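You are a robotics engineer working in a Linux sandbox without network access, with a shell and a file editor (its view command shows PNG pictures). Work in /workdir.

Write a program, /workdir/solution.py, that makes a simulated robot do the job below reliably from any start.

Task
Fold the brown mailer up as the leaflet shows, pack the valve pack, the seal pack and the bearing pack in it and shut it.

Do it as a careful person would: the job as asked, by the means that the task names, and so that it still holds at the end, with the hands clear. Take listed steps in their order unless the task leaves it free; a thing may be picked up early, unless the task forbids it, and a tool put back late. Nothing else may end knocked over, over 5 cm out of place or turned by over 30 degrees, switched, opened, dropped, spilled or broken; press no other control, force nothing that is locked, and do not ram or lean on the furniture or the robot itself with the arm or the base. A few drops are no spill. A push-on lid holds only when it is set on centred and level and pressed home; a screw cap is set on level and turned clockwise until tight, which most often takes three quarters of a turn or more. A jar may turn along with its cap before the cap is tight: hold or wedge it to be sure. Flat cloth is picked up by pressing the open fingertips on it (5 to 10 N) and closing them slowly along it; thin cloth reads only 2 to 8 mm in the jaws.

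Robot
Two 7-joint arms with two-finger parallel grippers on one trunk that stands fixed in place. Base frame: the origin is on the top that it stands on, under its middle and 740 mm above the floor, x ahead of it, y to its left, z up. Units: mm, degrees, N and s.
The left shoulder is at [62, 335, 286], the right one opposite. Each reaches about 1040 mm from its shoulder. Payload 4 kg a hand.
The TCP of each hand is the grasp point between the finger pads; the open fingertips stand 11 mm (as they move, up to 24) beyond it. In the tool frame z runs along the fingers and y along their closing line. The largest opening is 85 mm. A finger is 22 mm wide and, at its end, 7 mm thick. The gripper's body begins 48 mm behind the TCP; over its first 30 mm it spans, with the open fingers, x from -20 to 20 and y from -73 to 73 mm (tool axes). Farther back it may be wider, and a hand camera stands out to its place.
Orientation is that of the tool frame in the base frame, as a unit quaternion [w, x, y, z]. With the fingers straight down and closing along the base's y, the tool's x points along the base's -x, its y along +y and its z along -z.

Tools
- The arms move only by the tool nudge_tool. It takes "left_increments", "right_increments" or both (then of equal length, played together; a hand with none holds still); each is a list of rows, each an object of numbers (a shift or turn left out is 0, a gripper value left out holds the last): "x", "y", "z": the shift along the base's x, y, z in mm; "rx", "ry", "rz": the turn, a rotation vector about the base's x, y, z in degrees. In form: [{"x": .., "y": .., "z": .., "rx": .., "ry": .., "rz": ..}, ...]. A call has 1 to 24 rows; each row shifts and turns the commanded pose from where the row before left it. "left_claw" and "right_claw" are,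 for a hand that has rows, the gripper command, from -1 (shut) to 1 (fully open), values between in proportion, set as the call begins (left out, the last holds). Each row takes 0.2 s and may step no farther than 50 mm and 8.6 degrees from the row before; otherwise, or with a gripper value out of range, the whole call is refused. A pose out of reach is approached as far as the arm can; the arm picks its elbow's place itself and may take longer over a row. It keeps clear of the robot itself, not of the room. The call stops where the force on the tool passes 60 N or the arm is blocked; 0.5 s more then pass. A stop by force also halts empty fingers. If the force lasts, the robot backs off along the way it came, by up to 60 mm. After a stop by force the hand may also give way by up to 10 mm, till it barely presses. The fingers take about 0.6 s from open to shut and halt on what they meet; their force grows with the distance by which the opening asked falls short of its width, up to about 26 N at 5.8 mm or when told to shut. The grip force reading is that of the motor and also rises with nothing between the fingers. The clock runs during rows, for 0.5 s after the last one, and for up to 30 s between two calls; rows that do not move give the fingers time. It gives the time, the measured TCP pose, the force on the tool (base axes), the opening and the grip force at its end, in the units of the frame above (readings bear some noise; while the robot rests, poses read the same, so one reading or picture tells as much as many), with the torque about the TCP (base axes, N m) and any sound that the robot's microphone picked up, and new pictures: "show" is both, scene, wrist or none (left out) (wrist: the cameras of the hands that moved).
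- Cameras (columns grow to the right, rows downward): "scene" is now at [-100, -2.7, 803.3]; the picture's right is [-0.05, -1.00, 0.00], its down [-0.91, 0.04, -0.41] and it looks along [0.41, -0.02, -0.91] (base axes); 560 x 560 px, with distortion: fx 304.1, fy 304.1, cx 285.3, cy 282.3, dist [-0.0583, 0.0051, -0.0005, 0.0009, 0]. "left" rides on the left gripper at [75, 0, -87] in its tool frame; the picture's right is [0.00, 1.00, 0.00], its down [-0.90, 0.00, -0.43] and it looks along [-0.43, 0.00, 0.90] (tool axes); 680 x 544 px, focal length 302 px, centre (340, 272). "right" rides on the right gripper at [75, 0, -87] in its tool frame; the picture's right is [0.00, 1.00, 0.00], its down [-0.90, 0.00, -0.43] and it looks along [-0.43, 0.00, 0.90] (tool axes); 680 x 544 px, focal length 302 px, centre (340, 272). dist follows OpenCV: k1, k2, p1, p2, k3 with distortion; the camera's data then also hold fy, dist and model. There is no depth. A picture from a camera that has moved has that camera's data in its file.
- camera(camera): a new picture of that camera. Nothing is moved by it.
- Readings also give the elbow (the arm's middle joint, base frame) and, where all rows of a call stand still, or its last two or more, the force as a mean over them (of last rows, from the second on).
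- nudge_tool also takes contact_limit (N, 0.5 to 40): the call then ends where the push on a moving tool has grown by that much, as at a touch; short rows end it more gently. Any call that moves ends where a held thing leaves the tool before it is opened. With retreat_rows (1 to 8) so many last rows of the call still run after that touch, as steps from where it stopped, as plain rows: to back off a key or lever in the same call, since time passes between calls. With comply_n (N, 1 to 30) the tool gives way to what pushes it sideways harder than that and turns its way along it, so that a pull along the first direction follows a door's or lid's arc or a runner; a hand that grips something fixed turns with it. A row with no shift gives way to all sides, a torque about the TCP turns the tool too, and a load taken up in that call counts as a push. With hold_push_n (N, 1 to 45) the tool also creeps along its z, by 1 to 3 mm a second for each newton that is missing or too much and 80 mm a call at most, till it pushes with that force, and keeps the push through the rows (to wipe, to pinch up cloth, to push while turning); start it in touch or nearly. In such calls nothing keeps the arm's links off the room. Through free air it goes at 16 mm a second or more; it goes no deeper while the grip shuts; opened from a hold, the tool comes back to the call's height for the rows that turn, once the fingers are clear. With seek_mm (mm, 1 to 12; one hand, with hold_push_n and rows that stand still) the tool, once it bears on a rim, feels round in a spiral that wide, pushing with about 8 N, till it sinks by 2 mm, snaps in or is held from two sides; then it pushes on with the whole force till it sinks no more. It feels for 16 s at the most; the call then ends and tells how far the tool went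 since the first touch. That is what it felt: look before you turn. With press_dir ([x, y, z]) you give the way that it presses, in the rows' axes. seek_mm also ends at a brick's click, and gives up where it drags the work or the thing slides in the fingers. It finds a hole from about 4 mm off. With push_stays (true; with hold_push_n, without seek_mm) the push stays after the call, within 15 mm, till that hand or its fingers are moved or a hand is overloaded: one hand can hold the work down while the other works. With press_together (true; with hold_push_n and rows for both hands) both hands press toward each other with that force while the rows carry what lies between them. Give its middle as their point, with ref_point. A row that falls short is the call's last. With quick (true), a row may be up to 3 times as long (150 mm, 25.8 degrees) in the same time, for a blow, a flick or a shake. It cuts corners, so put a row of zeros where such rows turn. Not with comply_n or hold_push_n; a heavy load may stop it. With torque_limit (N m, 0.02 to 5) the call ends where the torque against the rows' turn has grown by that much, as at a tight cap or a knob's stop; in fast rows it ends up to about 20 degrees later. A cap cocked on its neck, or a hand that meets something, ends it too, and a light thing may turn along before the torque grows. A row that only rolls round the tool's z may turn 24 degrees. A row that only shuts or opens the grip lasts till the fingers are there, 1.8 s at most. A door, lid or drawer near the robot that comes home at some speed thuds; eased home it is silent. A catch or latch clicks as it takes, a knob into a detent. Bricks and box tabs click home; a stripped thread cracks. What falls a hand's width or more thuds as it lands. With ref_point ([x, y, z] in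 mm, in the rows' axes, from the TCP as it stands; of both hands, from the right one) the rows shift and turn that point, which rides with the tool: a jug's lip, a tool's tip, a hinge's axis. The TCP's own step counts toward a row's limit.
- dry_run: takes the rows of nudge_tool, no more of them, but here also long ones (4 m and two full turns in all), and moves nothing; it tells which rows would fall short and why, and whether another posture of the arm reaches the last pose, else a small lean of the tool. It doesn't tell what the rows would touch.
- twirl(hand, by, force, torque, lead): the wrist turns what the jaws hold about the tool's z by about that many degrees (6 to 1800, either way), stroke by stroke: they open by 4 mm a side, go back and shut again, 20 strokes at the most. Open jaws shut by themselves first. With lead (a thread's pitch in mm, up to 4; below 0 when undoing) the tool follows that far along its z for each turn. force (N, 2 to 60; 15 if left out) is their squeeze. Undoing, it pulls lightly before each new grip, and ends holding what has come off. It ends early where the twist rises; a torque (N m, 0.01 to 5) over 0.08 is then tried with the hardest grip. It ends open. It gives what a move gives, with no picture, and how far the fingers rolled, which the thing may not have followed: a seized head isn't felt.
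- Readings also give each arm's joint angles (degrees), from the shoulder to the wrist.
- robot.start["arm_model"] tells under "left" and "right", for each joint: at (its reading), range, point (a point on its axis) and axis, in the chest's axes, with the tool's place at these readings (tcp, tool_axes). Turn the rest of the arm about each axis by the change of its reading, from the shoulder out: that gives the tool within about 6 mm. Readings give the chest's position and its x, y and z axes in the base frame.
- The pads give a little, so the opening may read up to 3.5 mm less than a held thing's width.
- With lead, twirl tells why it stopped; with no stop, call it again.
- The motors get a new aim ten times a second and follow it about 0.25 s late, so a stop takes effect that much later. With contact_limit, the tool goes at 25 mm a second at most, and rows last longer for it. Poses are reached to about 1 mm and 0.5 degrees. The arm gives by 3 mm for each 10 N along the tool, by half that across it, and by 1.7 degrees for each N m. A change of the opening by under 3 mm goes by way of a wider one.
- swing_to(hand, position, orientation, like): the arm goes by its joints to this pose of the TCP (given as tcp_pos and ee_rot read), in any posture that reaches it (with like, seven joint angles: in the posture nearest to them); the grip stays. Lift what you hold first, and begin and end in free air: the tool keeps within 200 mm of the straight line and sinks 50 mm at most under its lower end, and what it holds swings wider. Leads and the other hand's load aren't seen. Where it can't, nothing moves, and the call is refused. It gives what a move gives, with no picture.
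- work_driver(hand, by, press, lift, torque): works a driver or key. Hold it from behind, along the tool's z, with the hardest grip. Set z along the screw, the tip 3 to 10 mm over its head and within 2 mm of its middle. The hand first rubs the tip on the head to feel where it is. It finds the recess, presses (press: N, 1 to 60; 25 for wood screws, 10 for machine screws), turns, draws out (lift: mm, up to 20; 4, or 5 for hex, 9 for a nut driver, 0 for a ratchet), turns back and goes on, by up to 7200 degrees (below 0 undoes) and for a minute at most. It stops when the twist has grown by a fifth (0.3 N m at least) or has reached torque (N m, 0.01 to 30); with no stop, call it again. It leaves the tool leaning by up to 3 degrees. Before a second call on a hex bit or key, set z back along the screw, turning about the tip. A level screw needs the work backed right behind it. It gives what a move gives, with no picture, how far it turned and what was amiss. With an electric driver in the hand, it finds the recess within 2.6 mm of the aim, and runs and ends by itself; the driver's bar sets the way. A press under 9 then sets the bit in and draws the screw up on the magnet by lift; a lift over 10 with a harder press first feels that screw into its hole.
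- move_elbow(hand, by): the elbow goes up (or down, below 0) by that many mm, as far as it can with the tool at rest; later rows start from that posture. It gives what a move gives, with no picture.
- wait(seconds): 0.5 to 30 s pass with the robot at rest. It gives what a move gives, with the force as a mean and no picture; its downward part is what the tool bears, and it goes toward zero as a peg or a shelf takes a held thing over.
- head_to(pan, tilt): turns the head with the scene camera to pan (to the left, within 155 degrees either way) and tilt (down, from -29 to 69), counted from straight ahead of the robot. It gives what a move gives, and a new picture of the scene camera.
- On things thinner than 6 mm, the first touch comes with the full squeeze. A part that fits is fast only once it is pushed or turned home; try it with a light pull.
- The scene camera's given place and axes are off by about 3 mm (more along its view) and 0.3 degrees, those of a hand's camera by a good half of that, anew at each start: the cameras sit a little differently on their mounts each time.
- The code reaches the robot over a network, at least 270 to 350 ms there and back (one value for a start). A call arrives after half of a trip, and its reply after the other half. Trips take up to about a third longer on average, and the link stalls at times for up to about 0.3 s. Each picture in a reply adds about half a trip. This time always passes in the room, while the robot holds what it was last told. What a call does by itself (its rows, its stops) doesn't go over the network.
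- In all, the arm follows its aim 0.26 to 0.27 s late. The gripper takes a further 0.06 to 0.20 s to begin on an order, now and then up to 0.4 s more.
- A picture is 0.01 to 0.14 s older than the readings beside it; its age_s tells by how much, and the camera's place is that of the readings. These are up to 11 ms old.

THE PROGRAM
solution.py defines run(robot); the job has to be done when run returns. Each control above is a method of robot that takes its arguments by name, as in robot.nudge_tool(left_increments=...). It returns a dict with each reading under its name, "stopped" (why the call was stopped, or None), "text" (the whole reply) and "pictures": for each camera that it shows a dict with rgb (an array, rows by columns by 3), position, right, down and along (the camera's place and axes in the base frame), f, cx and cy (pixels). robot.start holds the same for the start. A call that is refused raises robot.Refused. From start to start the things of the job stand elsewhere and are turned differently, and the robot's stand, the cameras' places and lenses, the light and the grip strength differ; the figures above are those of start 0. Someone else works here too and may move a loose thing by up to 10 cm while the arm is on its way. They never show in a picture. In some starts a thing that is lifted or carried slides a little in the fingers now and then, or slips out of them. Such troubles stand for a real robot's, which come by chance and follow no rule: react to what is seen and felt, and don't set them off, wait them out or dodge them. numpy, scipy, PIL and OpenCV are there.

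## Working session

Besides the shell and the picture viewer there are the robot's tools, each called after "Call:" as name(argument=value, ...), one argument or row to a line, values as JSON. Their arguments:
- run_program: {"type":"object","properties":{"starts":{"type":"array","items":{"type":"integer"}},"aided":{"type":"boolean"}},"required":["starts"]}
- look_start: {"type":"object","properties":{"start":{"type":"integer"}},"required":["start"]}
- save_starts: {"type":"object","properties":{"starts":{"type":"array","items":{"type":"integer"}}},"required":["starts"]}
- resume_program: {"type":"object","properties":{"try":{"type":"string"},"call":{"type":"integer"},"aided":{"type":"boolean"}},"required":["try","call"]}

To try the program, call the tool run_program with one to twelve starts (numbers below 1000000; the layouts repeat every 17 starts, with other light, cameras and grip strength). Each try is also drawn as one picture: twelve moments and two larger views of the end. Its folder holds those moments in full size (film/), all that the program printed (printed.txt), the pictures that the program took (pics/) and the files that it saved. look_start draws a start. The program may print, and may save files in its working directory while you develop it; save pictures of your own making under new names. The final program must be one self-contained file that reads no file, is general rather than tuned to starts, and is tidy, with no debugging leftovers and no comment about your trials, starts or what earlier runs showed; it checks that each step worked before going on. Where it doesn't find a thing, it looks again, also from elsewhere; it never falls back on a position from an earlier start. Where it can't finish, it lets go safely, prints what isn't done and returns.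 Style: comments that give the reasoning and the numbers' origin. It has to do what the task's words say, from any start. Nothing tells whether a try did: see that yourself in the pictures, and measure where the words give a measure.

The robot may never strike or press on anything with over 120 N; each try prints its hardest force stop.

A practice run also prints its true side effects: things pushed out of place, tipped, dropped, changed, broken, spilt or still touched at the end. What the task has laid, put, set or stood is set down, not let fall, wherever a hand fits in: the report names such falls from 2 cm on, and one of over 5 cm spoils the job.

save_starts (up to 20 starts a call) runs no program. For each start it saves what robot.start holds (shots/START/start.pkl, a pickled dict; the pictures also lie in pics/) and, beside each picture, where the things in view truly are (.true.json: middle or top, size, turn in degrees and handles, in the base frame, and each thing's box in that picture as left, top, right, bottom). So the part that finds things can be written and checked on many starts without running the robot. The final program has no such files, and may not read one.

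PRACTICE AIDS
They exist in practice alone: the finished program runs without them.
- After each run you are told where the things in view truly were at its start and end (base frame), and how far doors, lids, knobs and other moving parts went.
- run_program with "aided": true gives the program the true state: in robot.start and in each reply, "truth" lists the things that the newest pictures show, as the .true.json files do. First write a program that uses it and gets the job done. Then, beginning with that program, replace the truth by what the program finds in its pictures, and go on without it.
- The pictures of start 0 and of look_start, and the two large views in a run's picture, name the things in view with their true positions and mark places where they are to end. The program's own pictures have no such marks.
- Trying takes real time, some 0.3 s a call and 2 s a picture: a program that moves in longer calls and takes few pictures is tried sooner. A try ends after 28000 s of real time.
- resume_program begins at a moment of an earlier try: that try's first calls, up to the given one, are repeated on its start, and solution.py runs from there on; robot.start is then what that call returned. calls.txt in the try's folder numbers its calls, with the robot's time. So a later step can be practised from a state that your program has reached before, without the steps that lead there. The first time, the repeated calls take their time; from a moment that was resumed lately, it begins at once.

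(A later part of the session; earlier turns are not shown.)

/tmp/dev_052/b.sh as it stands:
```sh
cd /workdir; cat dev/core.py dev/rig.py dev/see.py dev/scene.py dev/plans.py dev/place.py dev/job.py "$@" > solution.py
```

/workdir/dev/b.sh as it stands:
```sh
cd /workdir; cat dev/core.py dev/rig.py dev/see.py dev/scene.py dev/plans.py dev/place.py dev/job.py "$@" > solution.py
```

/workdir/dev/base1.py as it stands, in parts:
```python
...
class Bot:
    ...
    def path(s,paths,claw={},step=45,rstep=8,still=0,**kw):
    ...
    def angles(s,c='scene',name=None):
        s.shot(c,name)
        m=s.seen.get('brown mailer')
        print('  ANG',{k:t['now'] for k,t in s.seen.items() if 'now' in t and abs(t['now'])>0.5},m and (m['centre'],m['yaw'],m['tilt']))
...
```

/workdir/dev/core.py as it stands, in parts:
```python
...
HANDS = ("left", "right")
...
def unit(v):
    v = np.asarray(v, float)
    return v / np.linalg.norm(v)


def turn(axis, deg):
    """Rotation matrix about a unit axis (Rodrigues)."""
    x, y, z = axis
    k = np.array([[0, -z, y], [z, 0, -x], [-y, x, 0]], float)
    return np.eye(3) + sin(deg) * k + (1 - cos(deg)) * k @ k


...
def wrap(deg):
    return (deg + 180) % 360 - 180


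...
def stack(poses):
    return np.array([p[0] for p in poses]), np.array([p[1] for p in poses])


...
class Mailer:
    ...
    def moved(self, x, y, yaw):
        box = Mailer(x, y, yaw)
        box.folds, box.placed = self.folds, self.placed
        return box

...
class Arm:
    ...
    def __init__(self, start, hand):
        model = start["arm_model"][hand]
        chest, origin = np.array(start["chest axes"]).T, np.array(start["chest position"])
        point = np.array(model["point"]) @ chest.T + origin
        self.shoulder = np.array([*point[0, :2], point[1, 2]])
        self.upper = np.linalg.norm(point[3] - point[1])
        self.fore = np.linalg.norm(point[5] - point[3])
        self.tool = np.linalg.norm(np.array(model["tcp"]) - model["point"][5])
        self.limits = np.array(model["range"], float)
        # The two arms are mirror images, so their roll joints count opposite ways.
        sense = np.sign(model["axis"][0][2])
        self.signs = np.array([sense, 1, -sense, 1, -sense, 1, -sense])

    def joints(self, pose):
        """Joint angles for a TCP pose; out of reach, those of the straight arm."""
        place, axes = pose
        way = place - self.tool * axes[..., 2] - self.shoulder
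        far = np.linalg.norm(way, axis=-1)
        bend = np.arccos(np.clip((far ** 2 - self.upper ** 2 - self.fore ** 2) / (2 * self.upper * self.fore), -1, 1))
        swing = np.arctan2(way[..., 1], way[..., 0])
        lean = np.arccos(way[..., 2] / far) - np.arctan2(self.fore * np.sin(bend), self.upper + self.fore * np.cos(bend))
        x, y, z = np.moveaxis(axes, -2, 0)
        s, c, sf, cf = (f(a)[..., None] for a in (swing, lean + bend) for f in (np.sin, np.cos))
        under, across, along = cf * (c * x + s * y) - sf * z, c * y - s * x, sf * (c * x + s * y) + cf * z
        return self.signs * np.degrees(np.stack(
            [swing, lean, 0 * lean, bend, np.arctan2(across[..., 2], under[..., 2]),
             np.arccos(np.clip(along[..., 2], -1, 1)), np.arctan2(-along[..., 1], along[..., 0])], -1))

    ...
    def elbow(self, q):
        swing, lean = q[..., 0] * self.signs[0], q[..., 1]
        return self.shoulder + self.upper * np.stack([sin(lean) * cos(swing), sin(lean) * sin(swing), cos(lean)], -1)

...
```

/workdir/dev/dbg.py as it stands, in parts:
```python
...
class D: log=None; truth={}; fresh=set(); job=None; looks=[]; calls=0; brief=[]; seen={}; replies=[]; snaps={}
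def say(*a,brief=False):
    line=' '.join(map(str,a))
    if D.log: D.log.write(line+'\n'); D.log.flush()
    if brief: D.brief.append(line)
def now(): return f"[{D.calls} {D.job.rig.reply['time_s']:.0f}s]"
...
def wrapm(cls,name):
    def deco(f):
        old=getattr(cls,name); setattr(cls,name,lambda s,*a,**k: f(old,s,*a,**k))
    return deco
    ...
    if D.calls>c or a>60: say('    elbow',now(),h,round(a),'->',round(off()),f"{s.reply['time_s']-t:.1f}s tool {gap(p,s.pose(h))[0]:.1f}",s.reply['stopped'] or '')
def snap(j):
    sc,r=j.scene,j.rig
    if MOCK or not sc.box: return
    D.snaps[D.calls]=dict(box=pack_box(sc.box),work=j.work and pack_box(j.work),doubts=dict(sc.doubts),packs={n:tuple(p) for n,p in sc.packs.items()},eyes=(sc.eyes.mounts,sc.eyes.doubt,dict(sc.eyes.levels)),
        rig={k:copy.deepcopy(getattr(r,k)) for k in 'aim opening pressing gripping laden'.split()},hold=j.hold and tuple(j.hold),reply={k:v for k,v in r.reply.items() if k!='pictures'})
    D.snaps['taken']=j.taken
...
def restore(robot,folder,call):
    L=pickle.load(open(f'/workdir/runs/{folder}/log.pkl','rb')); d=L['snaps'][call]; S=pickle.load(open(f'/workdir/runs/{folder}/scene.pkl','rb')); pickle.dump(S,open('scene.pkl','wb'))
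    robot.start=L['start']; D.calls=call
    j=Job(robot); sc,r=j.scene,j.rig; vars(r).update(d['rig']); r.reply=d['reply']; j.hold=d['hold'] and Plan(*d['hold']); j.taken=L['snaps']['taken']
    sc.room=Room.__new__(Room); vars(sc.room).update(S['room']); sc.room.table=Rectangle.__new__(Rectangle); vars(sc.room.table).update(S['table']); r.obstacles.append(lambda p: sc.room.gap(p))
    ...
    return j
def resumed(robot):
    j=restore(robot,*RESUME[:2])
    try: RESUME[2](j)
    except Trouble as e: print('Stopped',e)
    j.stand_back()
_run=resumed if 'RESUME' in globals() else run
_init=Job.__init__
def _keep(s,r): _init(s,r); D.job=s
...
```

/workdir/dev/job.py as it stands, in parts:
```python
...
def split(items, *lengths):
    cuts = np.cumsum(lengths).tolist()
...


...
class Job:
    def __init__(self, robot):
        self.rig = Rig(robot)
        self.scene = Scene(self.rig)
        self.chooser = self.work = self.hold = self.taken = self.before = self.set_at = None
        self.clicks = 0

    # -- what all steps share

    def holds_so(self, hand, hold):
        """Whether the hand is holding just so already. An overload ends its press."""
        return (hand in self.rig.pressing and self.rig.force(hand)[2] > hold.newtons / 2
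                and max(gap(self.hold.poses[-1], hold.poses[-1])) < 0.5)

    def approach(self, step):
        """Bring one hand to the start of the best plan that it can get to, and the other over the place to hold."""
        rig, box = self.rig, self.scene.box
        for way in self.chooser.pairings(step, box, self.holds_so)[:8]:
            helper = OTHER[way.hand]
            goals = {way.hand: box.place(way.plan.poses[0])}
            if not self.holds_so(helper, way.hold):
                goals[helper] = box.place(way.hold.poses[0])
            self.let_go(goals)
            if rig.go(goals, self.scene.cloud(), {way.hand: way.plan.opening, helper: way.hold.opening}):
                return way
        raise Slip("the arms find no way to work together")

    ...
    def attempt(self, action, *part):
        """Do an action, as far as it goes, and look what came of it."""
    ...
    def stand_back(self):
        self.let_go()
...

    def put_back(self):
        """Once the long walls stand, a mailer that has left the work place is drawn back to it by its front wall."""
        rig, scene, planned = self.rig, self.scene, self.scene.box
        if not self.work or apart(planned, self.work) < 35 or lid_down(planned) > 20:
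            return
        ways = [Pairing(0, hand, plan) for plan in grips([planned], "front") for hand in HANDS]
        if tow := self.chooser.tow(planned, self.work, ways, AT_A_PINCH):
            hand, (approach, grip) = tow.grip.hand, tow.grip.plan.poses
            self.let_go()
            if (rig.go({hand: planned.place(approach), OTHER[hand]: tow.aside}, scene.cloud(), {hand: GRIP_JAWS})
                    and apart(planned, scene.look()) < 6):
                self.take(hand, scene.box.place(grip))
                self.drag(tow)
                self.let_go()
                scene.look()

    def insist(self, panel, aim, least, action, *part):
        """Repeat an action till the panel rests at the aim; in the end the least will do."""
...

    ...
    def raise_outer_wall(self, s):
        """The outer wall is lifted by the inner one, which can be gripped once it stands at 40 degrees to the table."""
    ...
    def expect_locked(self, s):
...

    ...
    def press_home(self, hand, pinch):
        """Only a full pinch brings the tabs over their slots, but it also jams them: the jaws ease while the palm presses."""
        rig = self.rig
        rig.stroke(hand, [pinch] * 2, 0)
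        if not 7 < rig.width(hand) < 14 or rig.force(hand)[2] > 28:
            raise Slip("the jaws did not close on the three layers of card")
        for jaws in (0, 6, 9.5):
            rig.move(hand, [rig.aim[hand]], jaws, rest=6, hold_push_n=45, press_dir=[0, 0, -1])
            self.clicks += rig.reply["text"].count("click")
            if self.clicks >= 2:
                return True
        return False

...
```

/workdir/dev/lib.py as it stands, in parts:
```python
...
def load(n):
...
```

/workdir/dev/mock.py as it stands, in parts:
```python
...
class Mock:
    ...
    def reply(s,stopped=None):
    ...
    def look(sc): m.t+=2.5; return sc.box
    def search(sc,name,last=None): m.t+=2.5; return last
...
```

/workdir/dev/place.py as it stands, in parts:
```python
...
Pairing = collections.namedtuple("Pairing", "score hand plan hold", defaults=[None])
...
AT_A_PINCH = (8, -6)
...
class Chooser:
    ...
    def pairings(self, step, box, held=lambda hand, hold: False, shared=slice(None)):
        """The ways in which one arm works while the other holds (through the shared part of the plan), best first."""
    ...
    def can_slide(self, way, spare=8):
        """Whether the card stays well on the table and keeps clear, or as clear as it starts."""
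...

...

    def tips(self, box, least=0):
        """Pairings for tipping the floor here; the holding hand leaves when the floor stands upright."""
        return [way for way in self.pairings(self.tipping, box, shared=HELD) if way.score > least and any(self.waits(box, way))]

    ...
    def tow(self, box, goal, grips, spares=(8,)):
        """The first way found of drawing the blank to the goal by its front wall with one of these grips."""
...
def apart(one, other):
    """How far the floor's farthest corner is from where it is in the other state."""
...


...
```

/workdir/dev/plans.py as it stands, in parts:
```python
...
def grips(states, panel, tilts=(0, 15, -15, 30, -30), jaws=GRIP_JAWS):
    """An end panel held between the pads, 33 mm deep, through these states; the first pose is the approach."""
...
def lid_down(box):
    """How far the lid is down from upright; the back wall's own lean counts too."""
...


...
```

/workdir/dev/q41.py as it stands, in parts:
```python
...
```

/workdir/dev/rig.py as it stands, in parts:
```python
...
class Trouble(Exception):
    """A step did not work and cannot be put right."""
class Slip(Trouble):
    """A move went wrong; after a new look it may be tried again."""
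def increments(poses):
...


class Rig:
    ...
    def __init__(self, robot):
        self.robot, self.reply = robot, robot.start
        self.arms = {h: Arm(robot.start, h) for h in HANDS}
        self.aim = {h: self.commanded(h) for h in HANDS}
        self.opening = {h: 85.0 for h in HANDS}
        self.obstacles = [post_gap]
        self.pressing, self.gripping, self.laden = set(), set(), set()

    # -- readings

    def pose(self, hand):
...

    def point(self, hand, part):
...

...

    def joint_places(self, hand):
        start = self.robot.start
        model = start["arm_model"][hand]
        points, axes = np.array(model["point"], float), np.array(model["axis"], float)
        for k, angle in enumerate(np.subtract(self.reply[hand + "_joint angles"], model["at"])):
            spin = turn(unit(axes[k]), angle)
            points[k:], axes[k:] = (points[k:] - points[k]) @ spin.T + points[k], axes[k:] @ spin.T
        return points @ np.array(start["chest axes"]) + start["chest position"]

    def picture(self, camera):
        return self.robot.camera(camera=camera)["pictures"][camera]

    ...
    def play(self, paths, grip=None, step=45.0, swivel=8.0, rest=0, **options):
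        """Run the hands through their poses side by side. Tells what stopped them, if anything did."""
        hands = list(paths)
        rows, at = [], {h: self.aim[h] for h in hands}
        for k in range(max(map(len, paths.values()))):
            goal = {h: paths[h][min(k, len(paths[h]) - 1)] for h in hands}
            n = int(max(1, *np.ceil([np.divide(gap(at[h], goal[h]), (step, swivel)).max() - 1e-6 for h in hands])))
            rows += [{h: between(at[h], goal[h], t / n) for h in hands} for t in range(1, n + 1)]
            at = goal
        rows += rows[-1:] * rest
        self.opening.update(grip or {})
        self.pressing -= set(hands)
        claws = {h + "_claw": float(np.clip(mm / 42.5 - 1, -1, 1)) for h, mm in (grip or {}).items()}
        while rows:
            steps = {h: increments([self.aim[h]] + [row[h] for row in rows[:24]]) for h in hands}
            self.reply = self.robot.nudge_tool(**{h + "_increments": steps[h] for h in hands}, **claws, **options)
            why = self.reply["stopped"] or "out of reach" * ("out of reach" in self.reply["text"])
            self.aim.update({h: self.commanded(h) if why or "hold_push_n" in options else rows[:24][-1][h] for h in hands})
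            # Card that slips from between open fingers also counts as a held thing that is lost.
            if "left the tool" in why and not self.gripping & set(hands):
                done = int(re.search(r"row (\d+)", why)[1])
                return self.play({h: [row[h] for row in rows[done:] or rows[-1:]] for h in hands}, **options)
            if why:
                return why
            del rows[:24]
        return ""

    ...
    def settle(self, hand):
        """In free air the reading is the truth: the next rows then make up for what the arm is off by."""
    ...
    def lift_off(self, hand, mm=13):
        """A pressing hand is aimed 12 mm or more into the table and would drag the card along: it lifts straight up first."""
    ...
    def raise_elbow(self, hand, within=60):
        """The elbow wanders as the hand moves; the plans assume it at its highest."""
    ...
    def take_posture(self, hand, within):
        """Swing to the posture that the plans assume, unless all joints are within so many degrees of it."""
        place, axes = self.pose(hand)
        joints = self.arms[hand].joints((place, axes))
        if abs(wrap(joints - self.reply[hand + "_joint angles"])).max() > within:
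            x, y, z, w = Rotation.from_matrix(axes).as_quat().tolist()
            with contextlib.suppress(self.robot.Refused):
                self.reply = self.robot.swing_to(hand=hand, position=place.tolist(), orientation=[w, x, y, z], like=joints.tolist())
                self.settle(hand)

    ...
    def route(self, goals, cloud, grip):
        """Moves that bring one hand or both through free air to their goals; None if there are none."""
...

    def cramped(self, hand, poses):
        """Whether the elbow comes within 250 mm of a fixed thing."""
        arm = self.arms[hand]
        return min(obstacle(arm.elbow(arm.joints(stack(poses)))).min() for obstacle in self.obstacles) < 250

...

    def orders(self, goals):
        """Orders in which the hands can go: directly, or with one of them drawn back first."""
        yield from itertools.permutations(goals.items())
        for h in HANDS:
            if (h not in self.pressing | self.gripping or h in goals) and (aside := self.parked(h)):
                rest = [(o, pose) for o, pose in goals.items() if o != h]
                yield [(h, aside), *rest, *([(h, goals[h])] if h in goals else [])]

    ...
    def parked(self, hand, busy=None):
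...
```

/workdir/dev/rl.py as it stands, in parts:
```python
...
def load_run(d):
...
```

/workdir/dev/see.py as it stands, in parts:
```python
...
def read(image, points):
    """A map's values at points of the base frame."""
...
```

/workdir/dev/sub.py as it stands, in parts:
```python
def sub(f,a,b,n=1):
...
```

```bash
cd /workdir; Q=1 python3 dev/q41.py 058_start98 right 171 252 | grep -v 'nudge_  tcp' | cut -c1-200 | head -24; awk '/^roll 1 \[261/,/^roll -1/' runs/058_start96/log.txt | cut -c1-210
```

```text
172 nudge_ 1 tcp [333. 188.  27.] elb [262. -54. 526.] [219. -30. 534.] [ 54.  55. -15.  75.  15.  52.  84.] [62. 54. -0. 75. -0. 51. 94.] 322.0 
173 nudge_ 20 tcp [193.  91. 197.] elb [ 164. -263.  689.] [ 127. -238.  691.] [ 34.  18. -24. 123. -46.  28.  44.] [ 54.  16.  -0. 123. -56.  33.  53.] 240.0 
174 nudge_ 4 tcp [180. 124.  53.] elb [ 359. -203.  550.] [ 196. -106.  615.] [ 24.  52. -50. 126. -55. -12.  64.] [  59.   39.   -0.  127. -107.   27.  106.] 148.0 
175 move_e 89.60196476154533 tcp [180. 124.  53.] elb [ 267. -151.  605.] [ 195. -106.  615.] [ 43.  41. -22. 126.  60. -14. -58.] [  59.   38.   -0.  127. -107.   26.  106.] 254.0 
184 nudge_ 11 tcp [270. 137.  68.] elb [ 430. -260.  470.] [ 236. -118.  604.] [ 12.  65. -69. 104.  56.  39. -35.] [ 50.  41.  -0. 105. -50.  35.  55.] 57.0 
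188 move_e 158.8055546773909 tcp [271. 137.  69.] elb [ 292. -162.  596.] [ 236. -119.  604.] [ 37.  43. -20. 105. -28.  28.  37.] [ 50.  41.  -0. 105. -50.  35.  55.] 223.0 
190 nudge_ 20 tcp [372.  44. 121.] elb [ 254. -220.  644.] [ 201. -175.  651.] [ 31.  32. -24. 106.  17.  33.  93.] [ 48.  30.  -0. 107.  -7.  33. 115.] 209.0 
191 move_e 31.709225070754314 tcp [372.  44. 121.] elb [ 221. -194.  648.] [ 201. -176.  651.] [ 42.  30.  -8. 106.   0.  32. 108.] [ 48.  30.  -0. 107.  -7.  32. 115.] 252.0 
192 nudge_ 2 tcp [374.  44.  52.] elb [ 252. -158.  619.] [ 234. -141.  619.] [ 43.  38.  -7. 109.   0.  22. 109.] [ 47.  38.  -0. 110. -11.  22. 119.] 254.0 
196 nudge_ 5 tcp [393.  68.  54.] elb [ 265. -152.  606.] [ 243. -132.  609.] [ 42.  40.  -8. 103.   1.  26. 112.] [ 47.  40.  -0. 103. -11.  26. 121.] 251.0 
206 nudge_ 11 tcp [370. 177.  58.] elb [238. -85. 576.] [224. -74. 577.] [ 55.  46.  -4.  87.   1.  35. 102.] [ 57.  46.  -0.  87.  -4.  35. 105.] 318.0 
207 nudge_ 3 tcp [350. 112.  65.] elb [ 230. -121.  611.] [ 213. -111.  611.] [ 52.  40.  -5. 101.   1.  28. 103.] [ 55.  39.  -0. 101.  -6.  28. 109.] 295.0 
212 nudge_ 10 tcp [355. 216.  42.] elb [240. -28. 515.] [227. -19. 516.] [60. 57. -3. 64.  3. 59. 96.] [62. 57. -0. 65.  0. 58. 97.] 358.0 
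216 nudge_ 1 tcp [354. 216.  27.] elb [244. -22. 508.] [230. -15. 507.] [60. 59. -3. 64.  3. 58. 96.] [62. 58. -0. 64.  0. 58. 98.] 359.0 
217 nudge_ 5 tcp [355. 218.  26.] elb [244. -22. 508.] [230. -15. 507.] [60. 58. -4. 64.  4. 57. 96.] [62. 58. -0. 65. -0. 57. 98.] 358.0 
218 nudge_ 5 tcp [355. 217.  26.] elb [242. -26. 515.] [228. -18. 513.] [60. 58. -4. 67.  4. 54. 96.] [62. 57. -0. 67.  0. 54. 98.] 356.0 
222 nudge_ 5 tcp [355. 217.  26.] elb [242. -24. 509.] [229. -17. 511.] [60. 58. -4. 66.  4. 55. 96.] [62. 58. -0. 66.  0. 55. 98.] 357.0 
231 nudge_ 1 tcp [352. 213.  27.] elb [243. -25. 512.] [228. -17. 512.] [60. 58. -4. 66.  4. 56. 96.] [62. 57. -0. 66. -0. 56. 98.] 355.0 
232 nudge_ 1 tcp [352. 210.  39.] elb [243. -30. 514.] [227. -22. 519.] [60. 57. -4. 66.  4. 58. 96.] [62. 56. -0. 66. -0. 57. 98.] 353.0 
233 nudge_ 20 tcp [334. 224. 121.] elb [144. -32. 575.] [195. -62. 581.] [ 75.  47.  23.  74. -22.  55.  -7.] [ 63.  46.  -0.  74.  -1.  53. -21.] 420.0 
234 nudge_ 11 tcp [325. 224.  42.] elb [114.   2. 539.] [201. -43. 559.] [ 82.  53.  32.  84. -41.  42. -54.] [ 64.  49.  -0.  83.  -2.  35. -83.] 465.0 
235 move_e 44.82810994536521 tcp [325. 225.  42.] elb [183. -35. 560.] [200. -42. 559.] [ 69.  50.   8.  84. -13.  36. -75.] [ 64.  49.  -0.  83.  -2.  35. -83.] 393.0 
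239 nudge_ 1 tcp [324. 220.  28.] elb [189. -32. 555.] [204. -39. 553.] [ 68.  51.   8.  85. -13.  34. -73.] [ 64.  50.  -0.  85.  -3.  33. -81.] 392.0 
240 nudge_ 5 tcp [324. 221.  26.] elb [188. -31. 552.] [204. -39. 553.] [ 68.  51.   7.  85. -14.  32. -73.] [ 64.  51.  -0.  85.  -3.  32. -82.] 391.0 
roll 1 [261 486s]
    [262 490s] l[207. -50. 132.] F[ 0.1 -0.6 -0.3] w43.2 r[-161.  -63.  200.] F[-0.7 -0.7 -0.8] w81.5
    [263 493s] l[193. -11.  67.] F[-0.4 -0.3 -0.3] w43.2 r[-122.    2.  113.] F[ 0.5  0.7 -0.3] w81.5
    [264 494s] l[193.  -6.  60.] F[ 0.8 -0.7 -0.1] w43.2 r[-123.    4.   86.] F[ 0.1  0.3 -0.7] w81.5
  way[264 494s] 27 left lean(45,-8,-v)@[192.  -8.  58.] hold lean(-0,-0,+u)@[-102.    0.   48.]
  look[267 496s] (326,2,90) shift 1 edges 537 stray 0.026 n2 cpu 0.8 o+=46 i+=50 i-=55~3
    [268 499s] r[-117.    2.   65.] F[-1.   0.4  6.2] w83.7
    [269 500s] r[-110.   -0.   60.] F[-1.3 -0.9  4.9] w62.9
    [270 502s] r[-104.   -1.   54.] F[-0.6 -0.2  6.2] w47.8
    [271 503s] r[-99.  -2.  51.] F[-1.1 -1.2  8.9] w34.3
    [272 505s] r[-99.  -2.  50.] F[-1.1 -1.   9.9] w34.3
  look[275 506s] (326,1,90) shift 1 edges 343 stray 0.020 n2 cpu 1.7 front=93 back=92 o+=38 i+=52 fe-=100~4 be-=100~4
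    [276 512s] l[ 94. -10.  55.] F[ 3.4 -0.2  2.2] w44.6
    [277 514s] l[90. 13. 27.] F[ 2.5 -0.7  2.4] w44.6
    [279 517s] l[94. 14. 23.] F[ 0.6 -0.2  0.3] w31.0
    [279 517s] l[94. 14. 23.] F[ 0.6 -0.2  0.3] w31.0
    [280 519s] l[98. 14. 20.] F[-3.2  0.2  1.5] w21.3
    [281 520s] r[-99.  -1.  56.] F[-0.2 -1.   2.2] w50.5
    [282 522s] l[104.  14.  18.] F[1.  0.  6.2] w11.5
    [283 524s] l[105.  12.  14.] F[ 6.4  5.1 43.5] w9.4
    [285 527s] l[105.  10.  10.] F[ 7.4  1.9 44.4] w9.6
    [285 527s] l[105.  10.  10.] F[ 7.4  1.9 44.4] w9.6
    [286 529s] l[104.  10.   9.] F[ 6.7  2.4 45.1] w10.8
    [287 530s] l[104.  16.  16.] F[ 0.3  1.3 11.1] w17.8
    [288 531s] l[105.  16.  16.] F[ 2.7  1.  15.5] w10.1
    [289 534s] l[105.  16.  16.] F[ 2.8  4.3 45.2] w9.4
    [290 536s] l[105.  14.  14.] F[ 4.9  5.  45.2] w9.4
    [291 538s] l[104.  13.  13.] F[ 3.5  5.1 45.9] w10.3
    [292 539s] l[105.  15.  15.] F[-2.4  4.7 12.4] w18.4
    [293 540s] l[105.  15.  15.] F[-3.5  2.9 14.8] w9.5
    [294 543s] l[105.  15.  15.] F[ 2.8  6.3 45.8] w9.5
    [295 545s] l[105.  14.  14.] F[ 2.1  5.5 44.8] w9.5
    [296 547s] l[104.  12.  13.] F[ 2.   5.8 46. ] w9.5
    [297 548s] l[105.  14.  16.] F[-4.7  1.3 12. ] w17.5
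    [298 551s] l[108.  -6.  99.] F[-0.1  0.8  0.1] w84.8
    [299 552s] r[-105.    1.   59.] F[1.4 0.7 4.5] w43.3
    [300 554s] r[-113.    3.   62.] F[-0.3  0.1  0.1] w61.3
    [301 555s] r[-119.    4.   65.] F[-0.1 -0.4 -0.3] w81.2
    [302 557s] r[-121.    5.   84.] F[-0.   0.3  0. ] w81.2
  look[305 558s] (320,-8,89) shift 13 edges 228 stray 0.014 n4 cpu 2.1 front=93 back=89 fe+=86 be+=84 o+=113~14 t+=0~15 i+=100~15 fe-=78~4 be-=77~4 o-=41
roll 1 [305 558s]
  approach failed: the arms find no way to work together 6 0 []
  !! Slip the arms find no way to work together [305 558s]
  look[308 562s] (320,-8,89) shift 1 edges 232 stray 0.015 n2 cpu 1.6 front=92 back=89 o+=110~14 t+=0~15 i+=100~15
roll 1 [308 562s]
  approach failed: the arms find no way to work together 6 0 []
  !! Slip the arms find no way to work together [308 562s]
  look[311 566s] (320,-8,89) shift 0 edges 237 stray 0.013 n2 cpu 1.0 o+=107~14 t+=0~15 i+=100~15
roll 1 [311 566s]
    [312 572s] l[83. -7. 50.] F[-1.1  0.8  4.7] w50.2 r[-122.    4.   69.] F[ 0.7  0.6 -0.3] w36.4
  way[312 572s] 28 left lean(45,-8,-v)@[78. -8. 52.] hold lean(-0,-0,+u)@[-102.    0.   47.]
  look[315 574s] (320,-14,88) shift 6 edges 309 stray 0.022 n2 cpu 1.0 o+=117~13 t+=-1~15 i+=99~15 i-=53
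    [316 577s] l[68. -8. 44.] F[ 0.1  0.5 -0.8] w45.2 r[-119.    3.   69.] F[ 0.9  0.2 -0.1] w37.2
  way[316 577s] 30 left lean(45,-8,-v)@[66. -8. 44.] hold lean(-0,-0,+u)@[-102.    0.   47.]
  look[319 579s] (317,-44,85) shift 34 edges 268 stray 0.015 n3 cpu 1.5 o+=120~13 t+=-2~15 i+=98~15
    [320 583s] l[ 63. -10.  64.] F[ 3.1  5.  51.6] w38.8 r[-120.    3.   69.] F[ 0.5  0.2 -0.2] w37.2
  way[320 583s] 30 left lean(45,-8,-v)@[63. -8. 42.] hold lean(-0,-0,+u)@[-102.    0.   47.]
  look[323 584s] (318,-42,85) shift 2 edges 66 stray 0.046 n2 cpu 1.1 back=85 o+=121~14 t+=-2~15 i+=98~15
    [324 588s] r[-118.    2.   53.] F[ 0.8 -0.   0.7] w37.2
    [325 589s] r[-112.    0.   50.] F[-0.1  0.2  0.3] w33.2
    [326 591s] r[-106.   -1.   49.] F[-0.1 -0.2  1.1] w30.4
    [327 592s] r[-101.   -1.   49.] F[-1.6  1.   0.9] w30.4
    [328 594s] r[-101.   -2.   38.] F[-1.   0.5  3. ] w30.4
  look[331 595s] (319,-44,85) shift 2 edges 105 stray 0.023 n2 cpu 1.1 front=88 o+=127~14 t+=-2~15 i+=98~15
  !! Slip the other hand has lost its hold [331 595s]
  look[334 598s] (318,-43,85) shift 1 edges 127 stray 0.017 n2 cpu 1.0 o+=132~13 t+=-2~15 i+=98~15 i-=48
    [335 602s] r[-100.   -0.   37.] F[-0.9  0.4  0. ] w29.9
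    [336 605s] r[-32. -66. 100.] F[-0.5 -0.7  0.5] w30.3 l[ 289. -102.  237.] F[ 0.2  0.3 -0.9] w44.5
    [337 606s] r[-31. -67.  86.] F[-0.4 -0.1  0.5] w30.3 l[ 297. -105.  246.] F[-0.3 -1.1 -0.4] w44.5
  look[340 608s] (318,-33,82) shift 14 edges 220 stray 0.042 n2 cpu 0.5 fe+=90 be+=90 o+=90 t+=90 i+=90 o-=44 i-=55
roll -1 [340 608s]
```

```bash
cd /workdir; ls runs/058_start96 | head -20; ls runs/058_start96/film; python3 - <<'E'
exec(open('/workdir/dev/rl.py').read())
L,rig=load_run('058_start96')
for c,n,k,x in L['replies']:
    if 'click' in x['text']: print(c,n,[l for l in x['text'].split('\n') if 'click' in l])
E
awk '/^roll -1/,/^carry valve/' runs/058_start96/log.txt | cut -c1-210
```

```text
calls.txt
film
film.png
log.pkl
log.txt
pics
printed.txt
scene.pkl
solution.py
00_0s.png
01_101s.png
02_279s.png
03_384s.png
04_558s.png
05_608s.png
06_667s.png
07_741s.png
08_818s.png
09_868s.png
10_923s.png
11_945s.png
284 nudge_tool ['heard: click, click']
365 nudge_tool ['heard: click, click']
roll -1 [340 608s]
    [341 615s] r[-195.   -9.   52.] F[ 0.3  0.3 -1.1] w44.3 l[46. 21. 15.] F[-0.1  0.1 -0.4] w0.0
  way[341 615s] 24 right lean(-45,-16,-v)@[-194.   -7.   56.] hold lean(-0,-0,-v)@[45. 20.  4.]
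  look[344 616s] (317,-11,83) shift 23 edges 235 stray 0.024 n2 cpu 0.6 o-=38 i-=48
    [345 624s] r[-207.   -9.   49.] F[ 0.1  0.6 -0.5] w44.3 l[ 68. -11.  15.] F[ 0.2 -0.5 -0.5] w0.0
    elbow [346 626s] left 119 -> 61 1.7s tool 0.3 
  way[346 626s] 26 right lean(-45,-16,-v)@[-205.   -7.   47.] hold lean(-0,-0,+u)@[ 70. -10.   4.]
  look[349 627s] (318,-5,83) shift 7 edges 354 stray 0.027 n2 cpu 0.5 front=92 back=88 o-=33 i-=49
    elbow [349 627s] left 61 -> 61 0.0s tool 0.0 
    [350 630s] r[-209.   -8.   42.] F[-0.1  0.3 -0.3] w44.3 l[ 70. -10.  16.] F[ 0.5 -0.6  0.1] w0.0
  way[350 630s] 28 right lean(-45,-16,-v)@[-209.   -7.   40.] hold lean(-0,-0,+u)@[ 70. -10.   4.]
  look[353 631s] (318,-4,84) shift 1 edges 327 stray 0.025 n2 cpu 0.5 
    [354 634s] l[ 70. -11.   3.] F[0.6 0.2 0.8] w0.0
    [355 636s] l[ 70. -11.   2.] F[ 4.   7.2 36. ] w0.0
    [356 638s] l[ 70. -11.   3.] F[ 0.2  0.3 35.7] w0.0
  look[359 639s] (318,-4,84) shift 0 edges 312 stray 0.024 n2 cpu 0.5 
    [360 643s] r[-95.  -8.  57.] F[-1.8  1.3  1.8] w45.0
    [361 645s] r[-91.   8.  28.] F[-3.1 -1.5  2.3] w45.5
    [362 647s] r[-96.   9.  22.] F[-1.7  0.7  1.8] w30.3
    [363 649s] r[-100.    9.   21.] F[ 3.5  1.2 -0.1] w20.9
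    [364 650s] r[-106.    9.   19.] F[ 0.7 -0.7  7.2] w9.3
    [365 652s] r[-106.    8.   14.] F[-4.9  3.2 43.8] w9.3 heard: click, click
    [366 654s] r[-107.   -7.   87.] F[-0.5 -0.6  0. ] w25.5
  look[369 656s] (318,-4,84) shift 0 edges 245 stray 0.023 n2 cpu 0.4 fe-=90 be-=90 o-=89 t-=90 i-=90
carry valve pack berths [369 656s]
```

```bash
cd /workdir; cat dev/sub.py; sed -n 15,40p dev/see.py; cat > /tmp/e1.py <<'E'
exec(open('dev/sub.py').read())
sub('core','''        point = np.array(model["point"]) @ chest.T + origin
        self.shoulder = np.array([*point[0, :2], point[1, 2]])
        self.upper = np.linalg.norm(point[3] - point[1])
        self.fore = np.linalg.norm(point[5] - point[3])
        self.tool = np.linalg.norm(np.array(model["tcp"]) - model["point"][5])
''','''        point = np.array([*model["point"], model["tcp"]]) @ chest.T + origin
        self.model = np.array(model["at"]), point, np.array([unit(chest @ axis) for axis in model["axis"]])
        self.shoulder = np.array([*point[0, :2], point[1, 2]])
        self.upper, self.fore, self.tool = np.linalg.norm(point[3::2] - point[1:6:2], axis=1)
''')
sub('core','''    def joints(self, pose):
        """Joint angles for a TCP pose;''','''    def chain(self, readings):
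        """The places of the joints and the TCP, and the joints' axes, for any posture: by the robot's own model."""
        at, points, axes = map(np.copy, self.model)
        for k, angle in enumerate(readings - at):
            spin = turn(axes[k], angle)
            points[k:], axes[k:] = (points[k:] - points[k]) @ spin.T + points[k], axes[k:] @ spin.T
        return points, axes

    def drift(self, readings, rows):
        """The readings before and after each row. The robot moves its joints as little as it can, wherever that takes the elbow."""
        way = [np.array(readings, float)]
        for row in rows:
            for _ in range(2):
                points, axes = self.chain(way[-1])
                rates = np.hstack([np.radians(np.cross(axes, points[-1] - points[:-1])), axes])
                way.append(way[-1] + np.linalg.pinv(rates.T) @ list(row.values()) / 2)
        return np.array(way[::2])

    def joints(self, pose):
        """Joint angles for a TCP pose;''')
s=open('dev/rig.py').read()
a=s.index('    def joint_places(self, hand):'); b=s.index('    def picture(')
s=s[:a]+'''    def angles(self, hand):
        return np.array(self.reply[hand + "_joint angles"], float)

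    def joint_places(self, hand):
        return self.arms[hand].chain(self.angles(hand))[0][:7]

'''+s[b:]
a=s.index('    def cramped(self'); b=s.index('    def orders(')
s=s[:a]+'''    def leeway(self, elbows):
        """How far an elbow may stray from these places: its housing is 65 mm round, and 35 mm are to spare."""
        return np.clip(np.min([obstacle(elbows) for obstacle in self.obstacles], 0) - 100, 35, 80)

    def leg(self, hand, path):
        """How many of these poses the arm can take before its elbow strays too far or its wrist is nearly straight."""
        arm, poses = self.arms[hand], [self.aim[hand], *path[:24]]
        planned, readings = arm.elbow(arm.joints(stack(poses))), arm.drift(self.angles(hand), increments(poses))
        stray = np.linalg.norm([arm.chain(angles)[0][3] for angles in readings] - planned, axis=1)
        fine = (stray < np.maximum(self.leeway(planned), stray[0] + 20)) & (abs(readings[:, 5]) > 8)
        return 24 if fine[1:].all() else max(1, np.argmin(fine[1:]))

    def follow(self, moves, grip):
        """False if the robot itself ended the way early, as it does when an elbow has strayed toward the other arm."""
        for paths in moves:
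            for h in paths:
                if h in self.pressing:
                    self.lift_off(h)
                self.raise_elbow(h, 100)
            ahead = paths
            while ahead:
                count = min(self.leg(h, path) for h, path in ahead.items())
                stopped = self.play({h: path[:count] for h, path in ahead.items()}, {h: mm for h, mm in grip.items() if h in ahead})
                for h in ahead:
                    self.raise_elbow(h, 0.6 * self.leeway(self.joint_places(h)[3:4])[0])
                    if self.pose(h)[0][2] > 250 and not self.laden:
                        self.take_posture(h, 90)
                if re.search("force|blocked|left the tool", stopped):
                    raise Slip(stopped)
                if stopped:
                    return False
                ahead = {h: path[count:] for h, path in ahead.items() if path[count:]}
            for h in paths:
                self.settle(h)
        return True

    def right_wrist(self, hand, cloud):
        """A wrist that has passed through straight is bent the other way and soon meets its stops.

        The hand goes up to where it can swing back, and straight up at first, as that turns the wrist least."""
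        place, axes = self.pose(hand)
        for high in ((place * (1, 1, 0) + 290 * W, axes), self.parked(hand)):
            if high and self.angles(hand)[5] < 0:
                self.follow(self.route({hand: high}, cloud, {}) or [], {})

    def go(self, goals, cloud, grip=None):
        """Route and follow. False if there is no way."""
        for _ in range(3):
            for hand in set(goals) - self.gripping:
                self.right_wrist(hand, cloud)
            moves = self.route(goals, cloud, grip or {})
            if moves is None:
                return False
            if self.follow(moves, grip or {}):
                return True
            for hand in set(HANDS) - self.pressing - (self.gripping - self.laden):
                self.raise_elbow(hand, 25)
        return False

'''+s[b:]
open('dev/rig.py','w').write(s)
sub('rig','wrap(joints - self.reply[hand + "_joint angles"])','wrap(joints - self.angles(hand))')
sub('rig','''        self.pressing, self.gripping, self.laden = set(), set(), set()
''','''        self.pressing, self.gripping, self.laden = set(), set(), set()
        self.clicks = 0
''')
sub('rig','''            why = self.reply["stopped"] or''','''            self.clicks += self.reply["text"].count("click")
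            why = self.reply["stopped"] or''')
sub('job','''        self.chooser = self.work = self.hold = self.taken = self.before = self.set_at = None
        self.clicks = 0
''','''        self.chooser = self.work = self.hold = self.taken = self.before = self.stuck = None
''')
sub('job','''        raise Slip("the arms find no way to work together")''','''        self.stuck = step
        raise Slip("the arms find no way to work together")''')
sub('job','''is drawn back to it by its front wall."""
        rig, scene, planned = self.rig, self.scene, self.scene.box
        if not self.work or apart(planned, self.work) < 35 or lid_down(planned) > 20:
            return
        ways = [Pairing(0, hand, plan) for plan in grips([planned], "front") for hand in HANDS]
        if tow := self.chooser.tow(planned, self.work, ways, AT_A_PINCH):
''','''is drawn back to it by its front wall.

        If the arms found no way to do a step, the work place shifts to where that step is easier."""
        rig, scene, planned = self.rig, self.scene, self.scene.box
        stuck, self.stuck = self.stuck, None
        if not self.work or lid_down(planned) > 20:
            return
        easier = stuck and self.chooser.easier_place(stuck, planned, self.work)
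        self.work = easier or self.work
        if not easier and apart(planned, self.work) < 35:
            return
        ways = [Pairing(0, hand, plan) for plan in grips([planned], "front") for hand in HANDS]
        if tow := self.chooser.tow(planned, self.work, ways, AT_A_PINCH):
''')
sub('job','''            self.clicks = 0
            for _ in range(4):
                if self.scene.box.folds["outer", s] < 25:
                    self.raise_outer_wall(s)
                self.attempt(self.roll, s)
                if self.clicks >= 2:
                    break
            else:
                if self.scene.box.folds["outer", s] < 82:
                    raise Trouble("an inner wall does not stay in its slots")
                self.expect_locked(s)
''','''            self.rig.clicks = 0
            for _ in range(5):
                if self.scene.box.folds["outer", s] < 25:
                    self.raise_outer_wall(s)
                upright = self.attempt(self.roll, s).folds["outer", s] > 82
                if self.rig.clicks >= 2:
                    break
                if upright and self.seems_locked(s):
                    break
            else:
                raise Trouble("an inner wall does not stay in its slots")

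    def seems_locked(self, s):
        """Whether the wall, seen with the hands out of the way, looks as it does when locked."""
        scene = self.scene
        self.stand_back()
        box, doubts = scene.look(), dict(scene.doubts)
        if box.folds["outer", s] > 82:
            self.expect_locked(s)
            scene.look()
            if not scene.in_doubt:
                return True
        scene.box, scene.doubts = box, doubts
        return False
''')
s=open('dev/job.py').read()
s=s.replace('''            self.clicks += rig.reply["text"].count("click")
''','').replace('self.clicks','rig.clicks')
open('dev/job.py','w').write(s)
sub('place','''    def tips(self, box, least=0):''','''    def easier_place(self, step, box, work):
        """A place other than the mailer's own, at or near the work place, where the arms have room for this step."""
        places = [box.moved(work.x + x, work.y + y, work.yaw + spin)
                  for x, y, spin in itertools.product((0, -20, 20), (0, -25, 25), (0, -8, 8))]
        options = [(min(ways[0].score, 15) - apart(place, work) / 5, place) for place in places
                   if apart(place, box) > 10 and self.can_slide([box, place]) and (ways := self.pairings(step, place))]
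        return max(options, key=lambda option: option[0], default=(0, None))[1]

    def tips(self, box, least=0):''')
E
python3 /tmp/e1.py; grep -n "clicks\|set_at" dev/{job,rig}.py; grep -n "def gap" -A12 dev/see.py | head -40; cat dev/mk.sh
```

```text
def sub(f,a,b,n=1):
    f='/workdir/dev/'+f+'.py'; s=open(f).read(); assert s.count(a)>=1,(f,a); assert n==0 or s.count(a)==n,(f,a,s.count(a)); open(f,'w').write(s.replace(a,b))

def grown(mask, radius):
    return cv2.dilate(mask.astype(np.uint8), disc(radius)) > 0


def robot_parts(rig, camera):
    """The robot as convex sets of points, a little too big, without the parts behind this camera."""
    links = [((-50, 0, 0), (15, 0, 90), 62), ((0, 0, 100), (-160, 0, 750), 33)]
    parts = []
    for hand in HANDS:
        joints = rig.joint_places(hand)
        chain = [joints[0] * (1, 1, 0), *joints[1:]]
        links += list(zip(chain, chain[1:], (62, 72, 68, 66, 56, 54)))[:4 if hand == camera else 6]
        corners = hand_corners(rig.pose(hand), float(round(rig.width(hand))), 2.5).reshape(-1, 8, 3)
        parts += [corners[0], *corners[7 if hand == camera else 1:]]
    return parts + [np.vstack([a + r * ROUND, b + r * ROUND]) for a, b, r in links]


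class View:
    """A picture without lens distortion, and what its pixels show by their colour."""

    def __init__(self, camera, picture, parts, load, mount, level):
        self.camera, self.rgb = camera, picture["rgb"]
        self.focal = np.array([picture["f"], picture.get("fy", picture["f"])])
        self.centre = np.array([picture["cx"], picture["cy"]]) - 0.5
        self.given = np.array(picture["position"], float), np.column_stack([picture[k] for k in ("right", "down", "along")])
dev/job.py:321:        """Each of a wall's two tabs clicks home. Failing the clicks, a wall that stays upright by itself is locked too."""
dev/job.py:323:            self.rig.clicks = 0
dev/job.py:328:                if self.rig.clicks >= 2:
dev/job.py:380:            at, (jaws, rows) = rig.pose(hand), (rig.width(hand) + 16, 2) if rig.clicks >= 2 else (85, 6)
dev/job.py:382:            if rig.clicks >= 2:
dev/job.py:403:            if rig.clicks >= 2:
dev/rig.py:33:        self.clicks = 0
dev/rig.py:91:            self.clicks += self.reply["text"].count("click")
373:    def gap(self, points):
374-        """Distance to the walls and to the leaflet, an A3 board that leans back by 27 degrees.
375-
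376-        A wall is taken to stand at the table's back; the front is where a person would stand."""
377-        places, z = points[..., :2] - self.table.middle, points[..., 2]
378-        gap = np.min([far - places @ way for way, far in self.walls], 0)
379-        for foot, rear, half in self.leaflets:
380-            places = points[..., :2] - foot
381-            beyond = np.stack([abs(places @ (rear[1], -rear[0])) - half, z * sin(27) - places @ rear * cos(27), z - 270])
382-            gap = np.minimum(gap, np.linalg.norm(np.maximum(beyond, 0), axis=0) + np.minimum(beyond.max(0), 0))
383-        return gap
384-
385-
cd /workdir; export OMP_NUM_THREADS=1 OPENBLAS_NUM_THREADS=1
echo "$@" | tr ' ' '\n' | xargs -P2 -I{} sh -c 'timeout 500 python3 -u dev/mock.py {} > mock/{}.out 2>&1'
for n in "$@"; do cat mock/$n.out; done | sed 's/fold_ear_be+ fold_ear_fe+ fold_ear_be- fold_ear_fe-/EARS/; s/prise_i+ bend_outer_lifting_1 prise_i- bend_outer_lifting_-1/SIDES/; s/fold_wing_1 fold_wing_-1 bend_tuck_folding/FLAPS/; s/overfold EARS SIDES roll_1 roll_-1/BOX/; s/_spare_places/-sp/g; s/_berths/-IN/g; s/carry_//g; s/prise_front haul drag tip_floor drag/WALLS/' | cut -c1-500
```

```bash
cd /workdir; python3 - <<'E'
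exec(open('dev/sub.py').read())
sub('dbg','''def resumed(robot):
    j=restore(robot,*RESUME[:2])
    try: RESUME[2](j)
''','''def resumed(robot):
    if robot.start['time_s']<1: return _plain(robot)
    near=lambda R: np.linalg.norm(np.subtract(pickle.load(open(f'/workdir/runs/{R[0]}/log.pkl','rb'))['snaps'][R[1]]['reply']['left_tcp_pos'],robot.start['left_tcp_pos']))
    R=min(RESUME,key=near) if isinstance(RESUME,list) else RESUME
    j=restore(robot,*R[:2])
    try: R[2](j)
''')
sub('dbg',"_run=resumed if","_plain=run\n_run=resumed if")
sub('dbg',"def snap(j):","""@wrapm(Rig,'take_posture')
def _(old,s,h,w):
    c,q=D.calls,s.angles(h); old(s,h,w)
    if D.calls>c and w>30: say('  !! swing_to',now(),h,q,s.angles(h)); D.brief.append(f'SWING@{D.calls}')
@wrapm(Rig,'right_wrist')
def _(old,s,h,c):
    if s.angles(h)[5]<0: say('  !! flipped',now(),h,s.angles(h)); D.brief.append(f'FLIP@{D.calls}')
    old(s,h,c)
@wrapm(Chooser,'easier_place')
def _(old,s,*a):
    t=time.process_time(); r=old(s,*a); say('  !! easier',r and np.round([r.x,r.y,r.yaw]),'cpu',round(time.process_time()-t)); return r
def snap(j):""")
E
sh dev/b.sh dev/dbg.py; time sh dev/mk.sh 3 5; python3 - <<'E'
import pickle
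for d in ('058_start90','058_start98'):
    L=pickle.load(open(f'/workdir/runs/{d}/log.pkl','rb')); print([k for k in L['snaps']])
E
grep -n "^ *\(168\|186\|195\|273\)\b" runs/058_start90/calls.txt | cut -c1-100
```

```text
start 3: valve-sp seal-sp WALLS overfold EARS SIDES !! MOCK call 102 {'arms': (-6,)} roll_1 roll_-1 valve-IN seal-IN bearing-IN FLAPS push_lid shut stand_back [198 622s] cpu 30
start 5: valve-sp seal-sp bearing-sp prise_front haul drag haul drag tip_floor drag BOX valve-IN seal-IN bearing-IN FLAPS push_lid shut stand_back [214 657s] cpu 41
[58, 'taken', 77, 93, 128, 143, 159, 168, 186, 195, 216, 286, 353, 419, 485]
[57, 'taken', 78, 94, 131, 146, 162, 171, 187, 210, 230, 252, 273, 276, 279, 282, 285]
168:168 335.9 s camera
186:186 368.1 s camera
195:195 382.9 s camera
273:273 481.3 s move_elbow
real	0m42.931s
user	1m11.836s
sys	0m0.685s
```

```bash
cd /workdir; cat > dev/x2.py <<'E'

TAIL=14
RESUME=[('058_start90',186,lambda j:(j.insist(('front ear',-1),70,58,j.fold_ear,('front ear',-1)),j.raise_outer_wall(1))),
        ('058_start98',273,lambda j:(j.raise_outer_wall(-1),))]
E
cat dev/b.sh; cat dev/x2.py dev/dbg.py > /tmp/x.py; sh dev/b.sh /tmp/x.py
```

```text
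cd /workdir; cat dev/core.py dev/rig.py dev/see.py dev/scene.py dev/plans.py dev/place.py dev/job.py "$@" > solution.py
```

Call:
resume_program(
  try="058_start90",
  call=186,
)

```text
start 90: the program ran to its end; ended at 465 s after 54 calls; force stops 0; side effects: none; picture: runs/059_start90/film.png
truly, at the start (base frame, mm): brown mailer middle [253.0, 398.0, 2.0], turned -160.0 degrees; valve pack middle [508.0, 626.0, 10.0], turned -87.0 degrees; brown mailer inside top [254.0, 394.0, 3.0], turned -160.0 degrees; seal pack middle [574.0, 382.0, 9.0], turned -91.0 degrees; bearing pack middle [90.0, 158.0, 9.0], turned 1.0 degrees; leaflet middle [526.0, 15.0, 133.0], turned -129.0 degrees; brown mailer tuck flap middle [351.0, 128.0, 2.0], turned to -0.0 degrees (shut 90.0, open 0.0); brown mailer left lid wing middle [433.0, 254.0, 2.0], turned to 0.0 degrees (shut 90.0, open 0.0); brown mailer left outer wall middle [385.0, 445.0, 2.0], turned to 0.0 degrees (shut 90.0, open 0.0); brown mailer left wall top middle [417.0, 457.0, 2.0], turned to 0.0 degrees (shut 90.0, open 0.0); brown mailer lid middle [319.0, 215.0, 2.0], turned to -0.0 degrees (shut 90.0, open 0.0); brown mailer left front ear middle [347.0, 535.0, 2.0], turned to -0.0 degrees (shut 90.0, open 0.0); brown mailer left inner wall middle [450.0, 469.0, 2.0], turned to 0.0 degrees (shut 90.0, open 0.0); brown mailer left back ear middle [413.0, 353.0, 2.0], turned to 0.0 degrees (shut 90.0, open 0.0); brown mailer front wall middle [220.0, 490.0, 2.0], turned to 0.0 degrees (shut 90.0, open 0.0); brown mailer back wall middle [286.0, 306.0, 2.0], turned to -0.0 degrees (shut 90.0, open 0.0)
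truly, at the end (base frame, mm): brown mailer middle [302.0, 235.0, 2.0], turned 65.0 degrees; valve pack middle [537.0, 684.0, 10.0], turned -144.0 degrees; brown mailer inside top [298.0, 237.0, 3.0], turned 65.0 degrees; seal pack middle [667.0, 396.0, 9.0], turned -174.0 degrees; bearing pack middle [156.0, -81.0, 9.0], turned 103.0 degrees; brown mailer right inner wall middle [365.0, 375.0, 83.0], turned to 48.2 degrees (shut 90.0, open 0.0); brown mailer right front ear middle [394.0, 317.0, 40.0], turned to 75.1 degrees (shut 90.0, open 0.0); leaflet middle [526.0, 15.0, 133.0], turned -129.0 degrees; brown mailer front wall middle [372.0, 203.0, 31.0], turned to 69.8 degrees (shut 90.0, open 0.0); brown mailer right wall top middle [366.0, 375.0, 50.0], turned to 0.4 degrees (shut 90.0, open 0.0); brown mailer tuck flap middle [175.0, 293.0, 210.0], turned to 0.0 degrees (shut 90.0, open 0.0); brown mailer right lid wing middle [253.0, 390.0, 124.0], turned to 0.2 degrees (shut 90.0, open 0.0); brown mailer lid middle [203.0, 281.0, 122.0], turned to -0.3 degrees (shut 90.0, open 0.0); brown mailer right outer wall middle [356.0, 354.0, 25.0], turned to 46.7 degrees (shut 90.0, open 0.0); brown mailer right back ear middle [304.0, 356.0, 40.0], turned to 79.4 degrees (shut 90.0, open 0.0); brown mailer left front ear middle [300.0, 111.0, 40.0], turned to 72.7 degrees (shut 90.0, open 0.0)
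truly, parts that move: brown mailer tuck flap turns from 90 (shut) to 0 (open) degrees: -0 at the start, -0 to -0 on the way, 0 at the end; brown mailer left lid wing turns from 90 (shut) to 0 (open) degrees: 0 at the start, 0 to 0.8 on the way, 0.7 at the end; brown mailer left outer wall turns from 90 (shut) to 0 (open) degrees: 0 at the start, -1.9 to 0.9 on the way, 0.2 at the end; brown mailer left wall top turns from 90 (shut) to 0 (open) degrees: 0 at the start, 0 to 0 on the way, -0 at the end; brown mailer lid turns from 90 (shut) to 0 (open) degrees: -0 at the start, -0.4 to 3.9 on the way, -0.3 at the end; brown mailer left front ear turns from 90 (shut) to 0 (open) degrees: -0 at the start, -4.8 to 138.9 on the way, 72.7 at the end; brown mailer left inner wall turns from 90 (shut) to 0 (open) degrees: 0 at the start, 0 to 0 on the way, -0 at the end; brown mailer left back ear turns from 90 (shut) to 0 (open) degrees: 0 at the start, 0 to 147.3 on the way, 73.9 at the end
fold_ear_fe- FLIP@186 SWING@188 prise_i+ bend_outer_lifting_1 stand_back [240 465s] cpu 9
```

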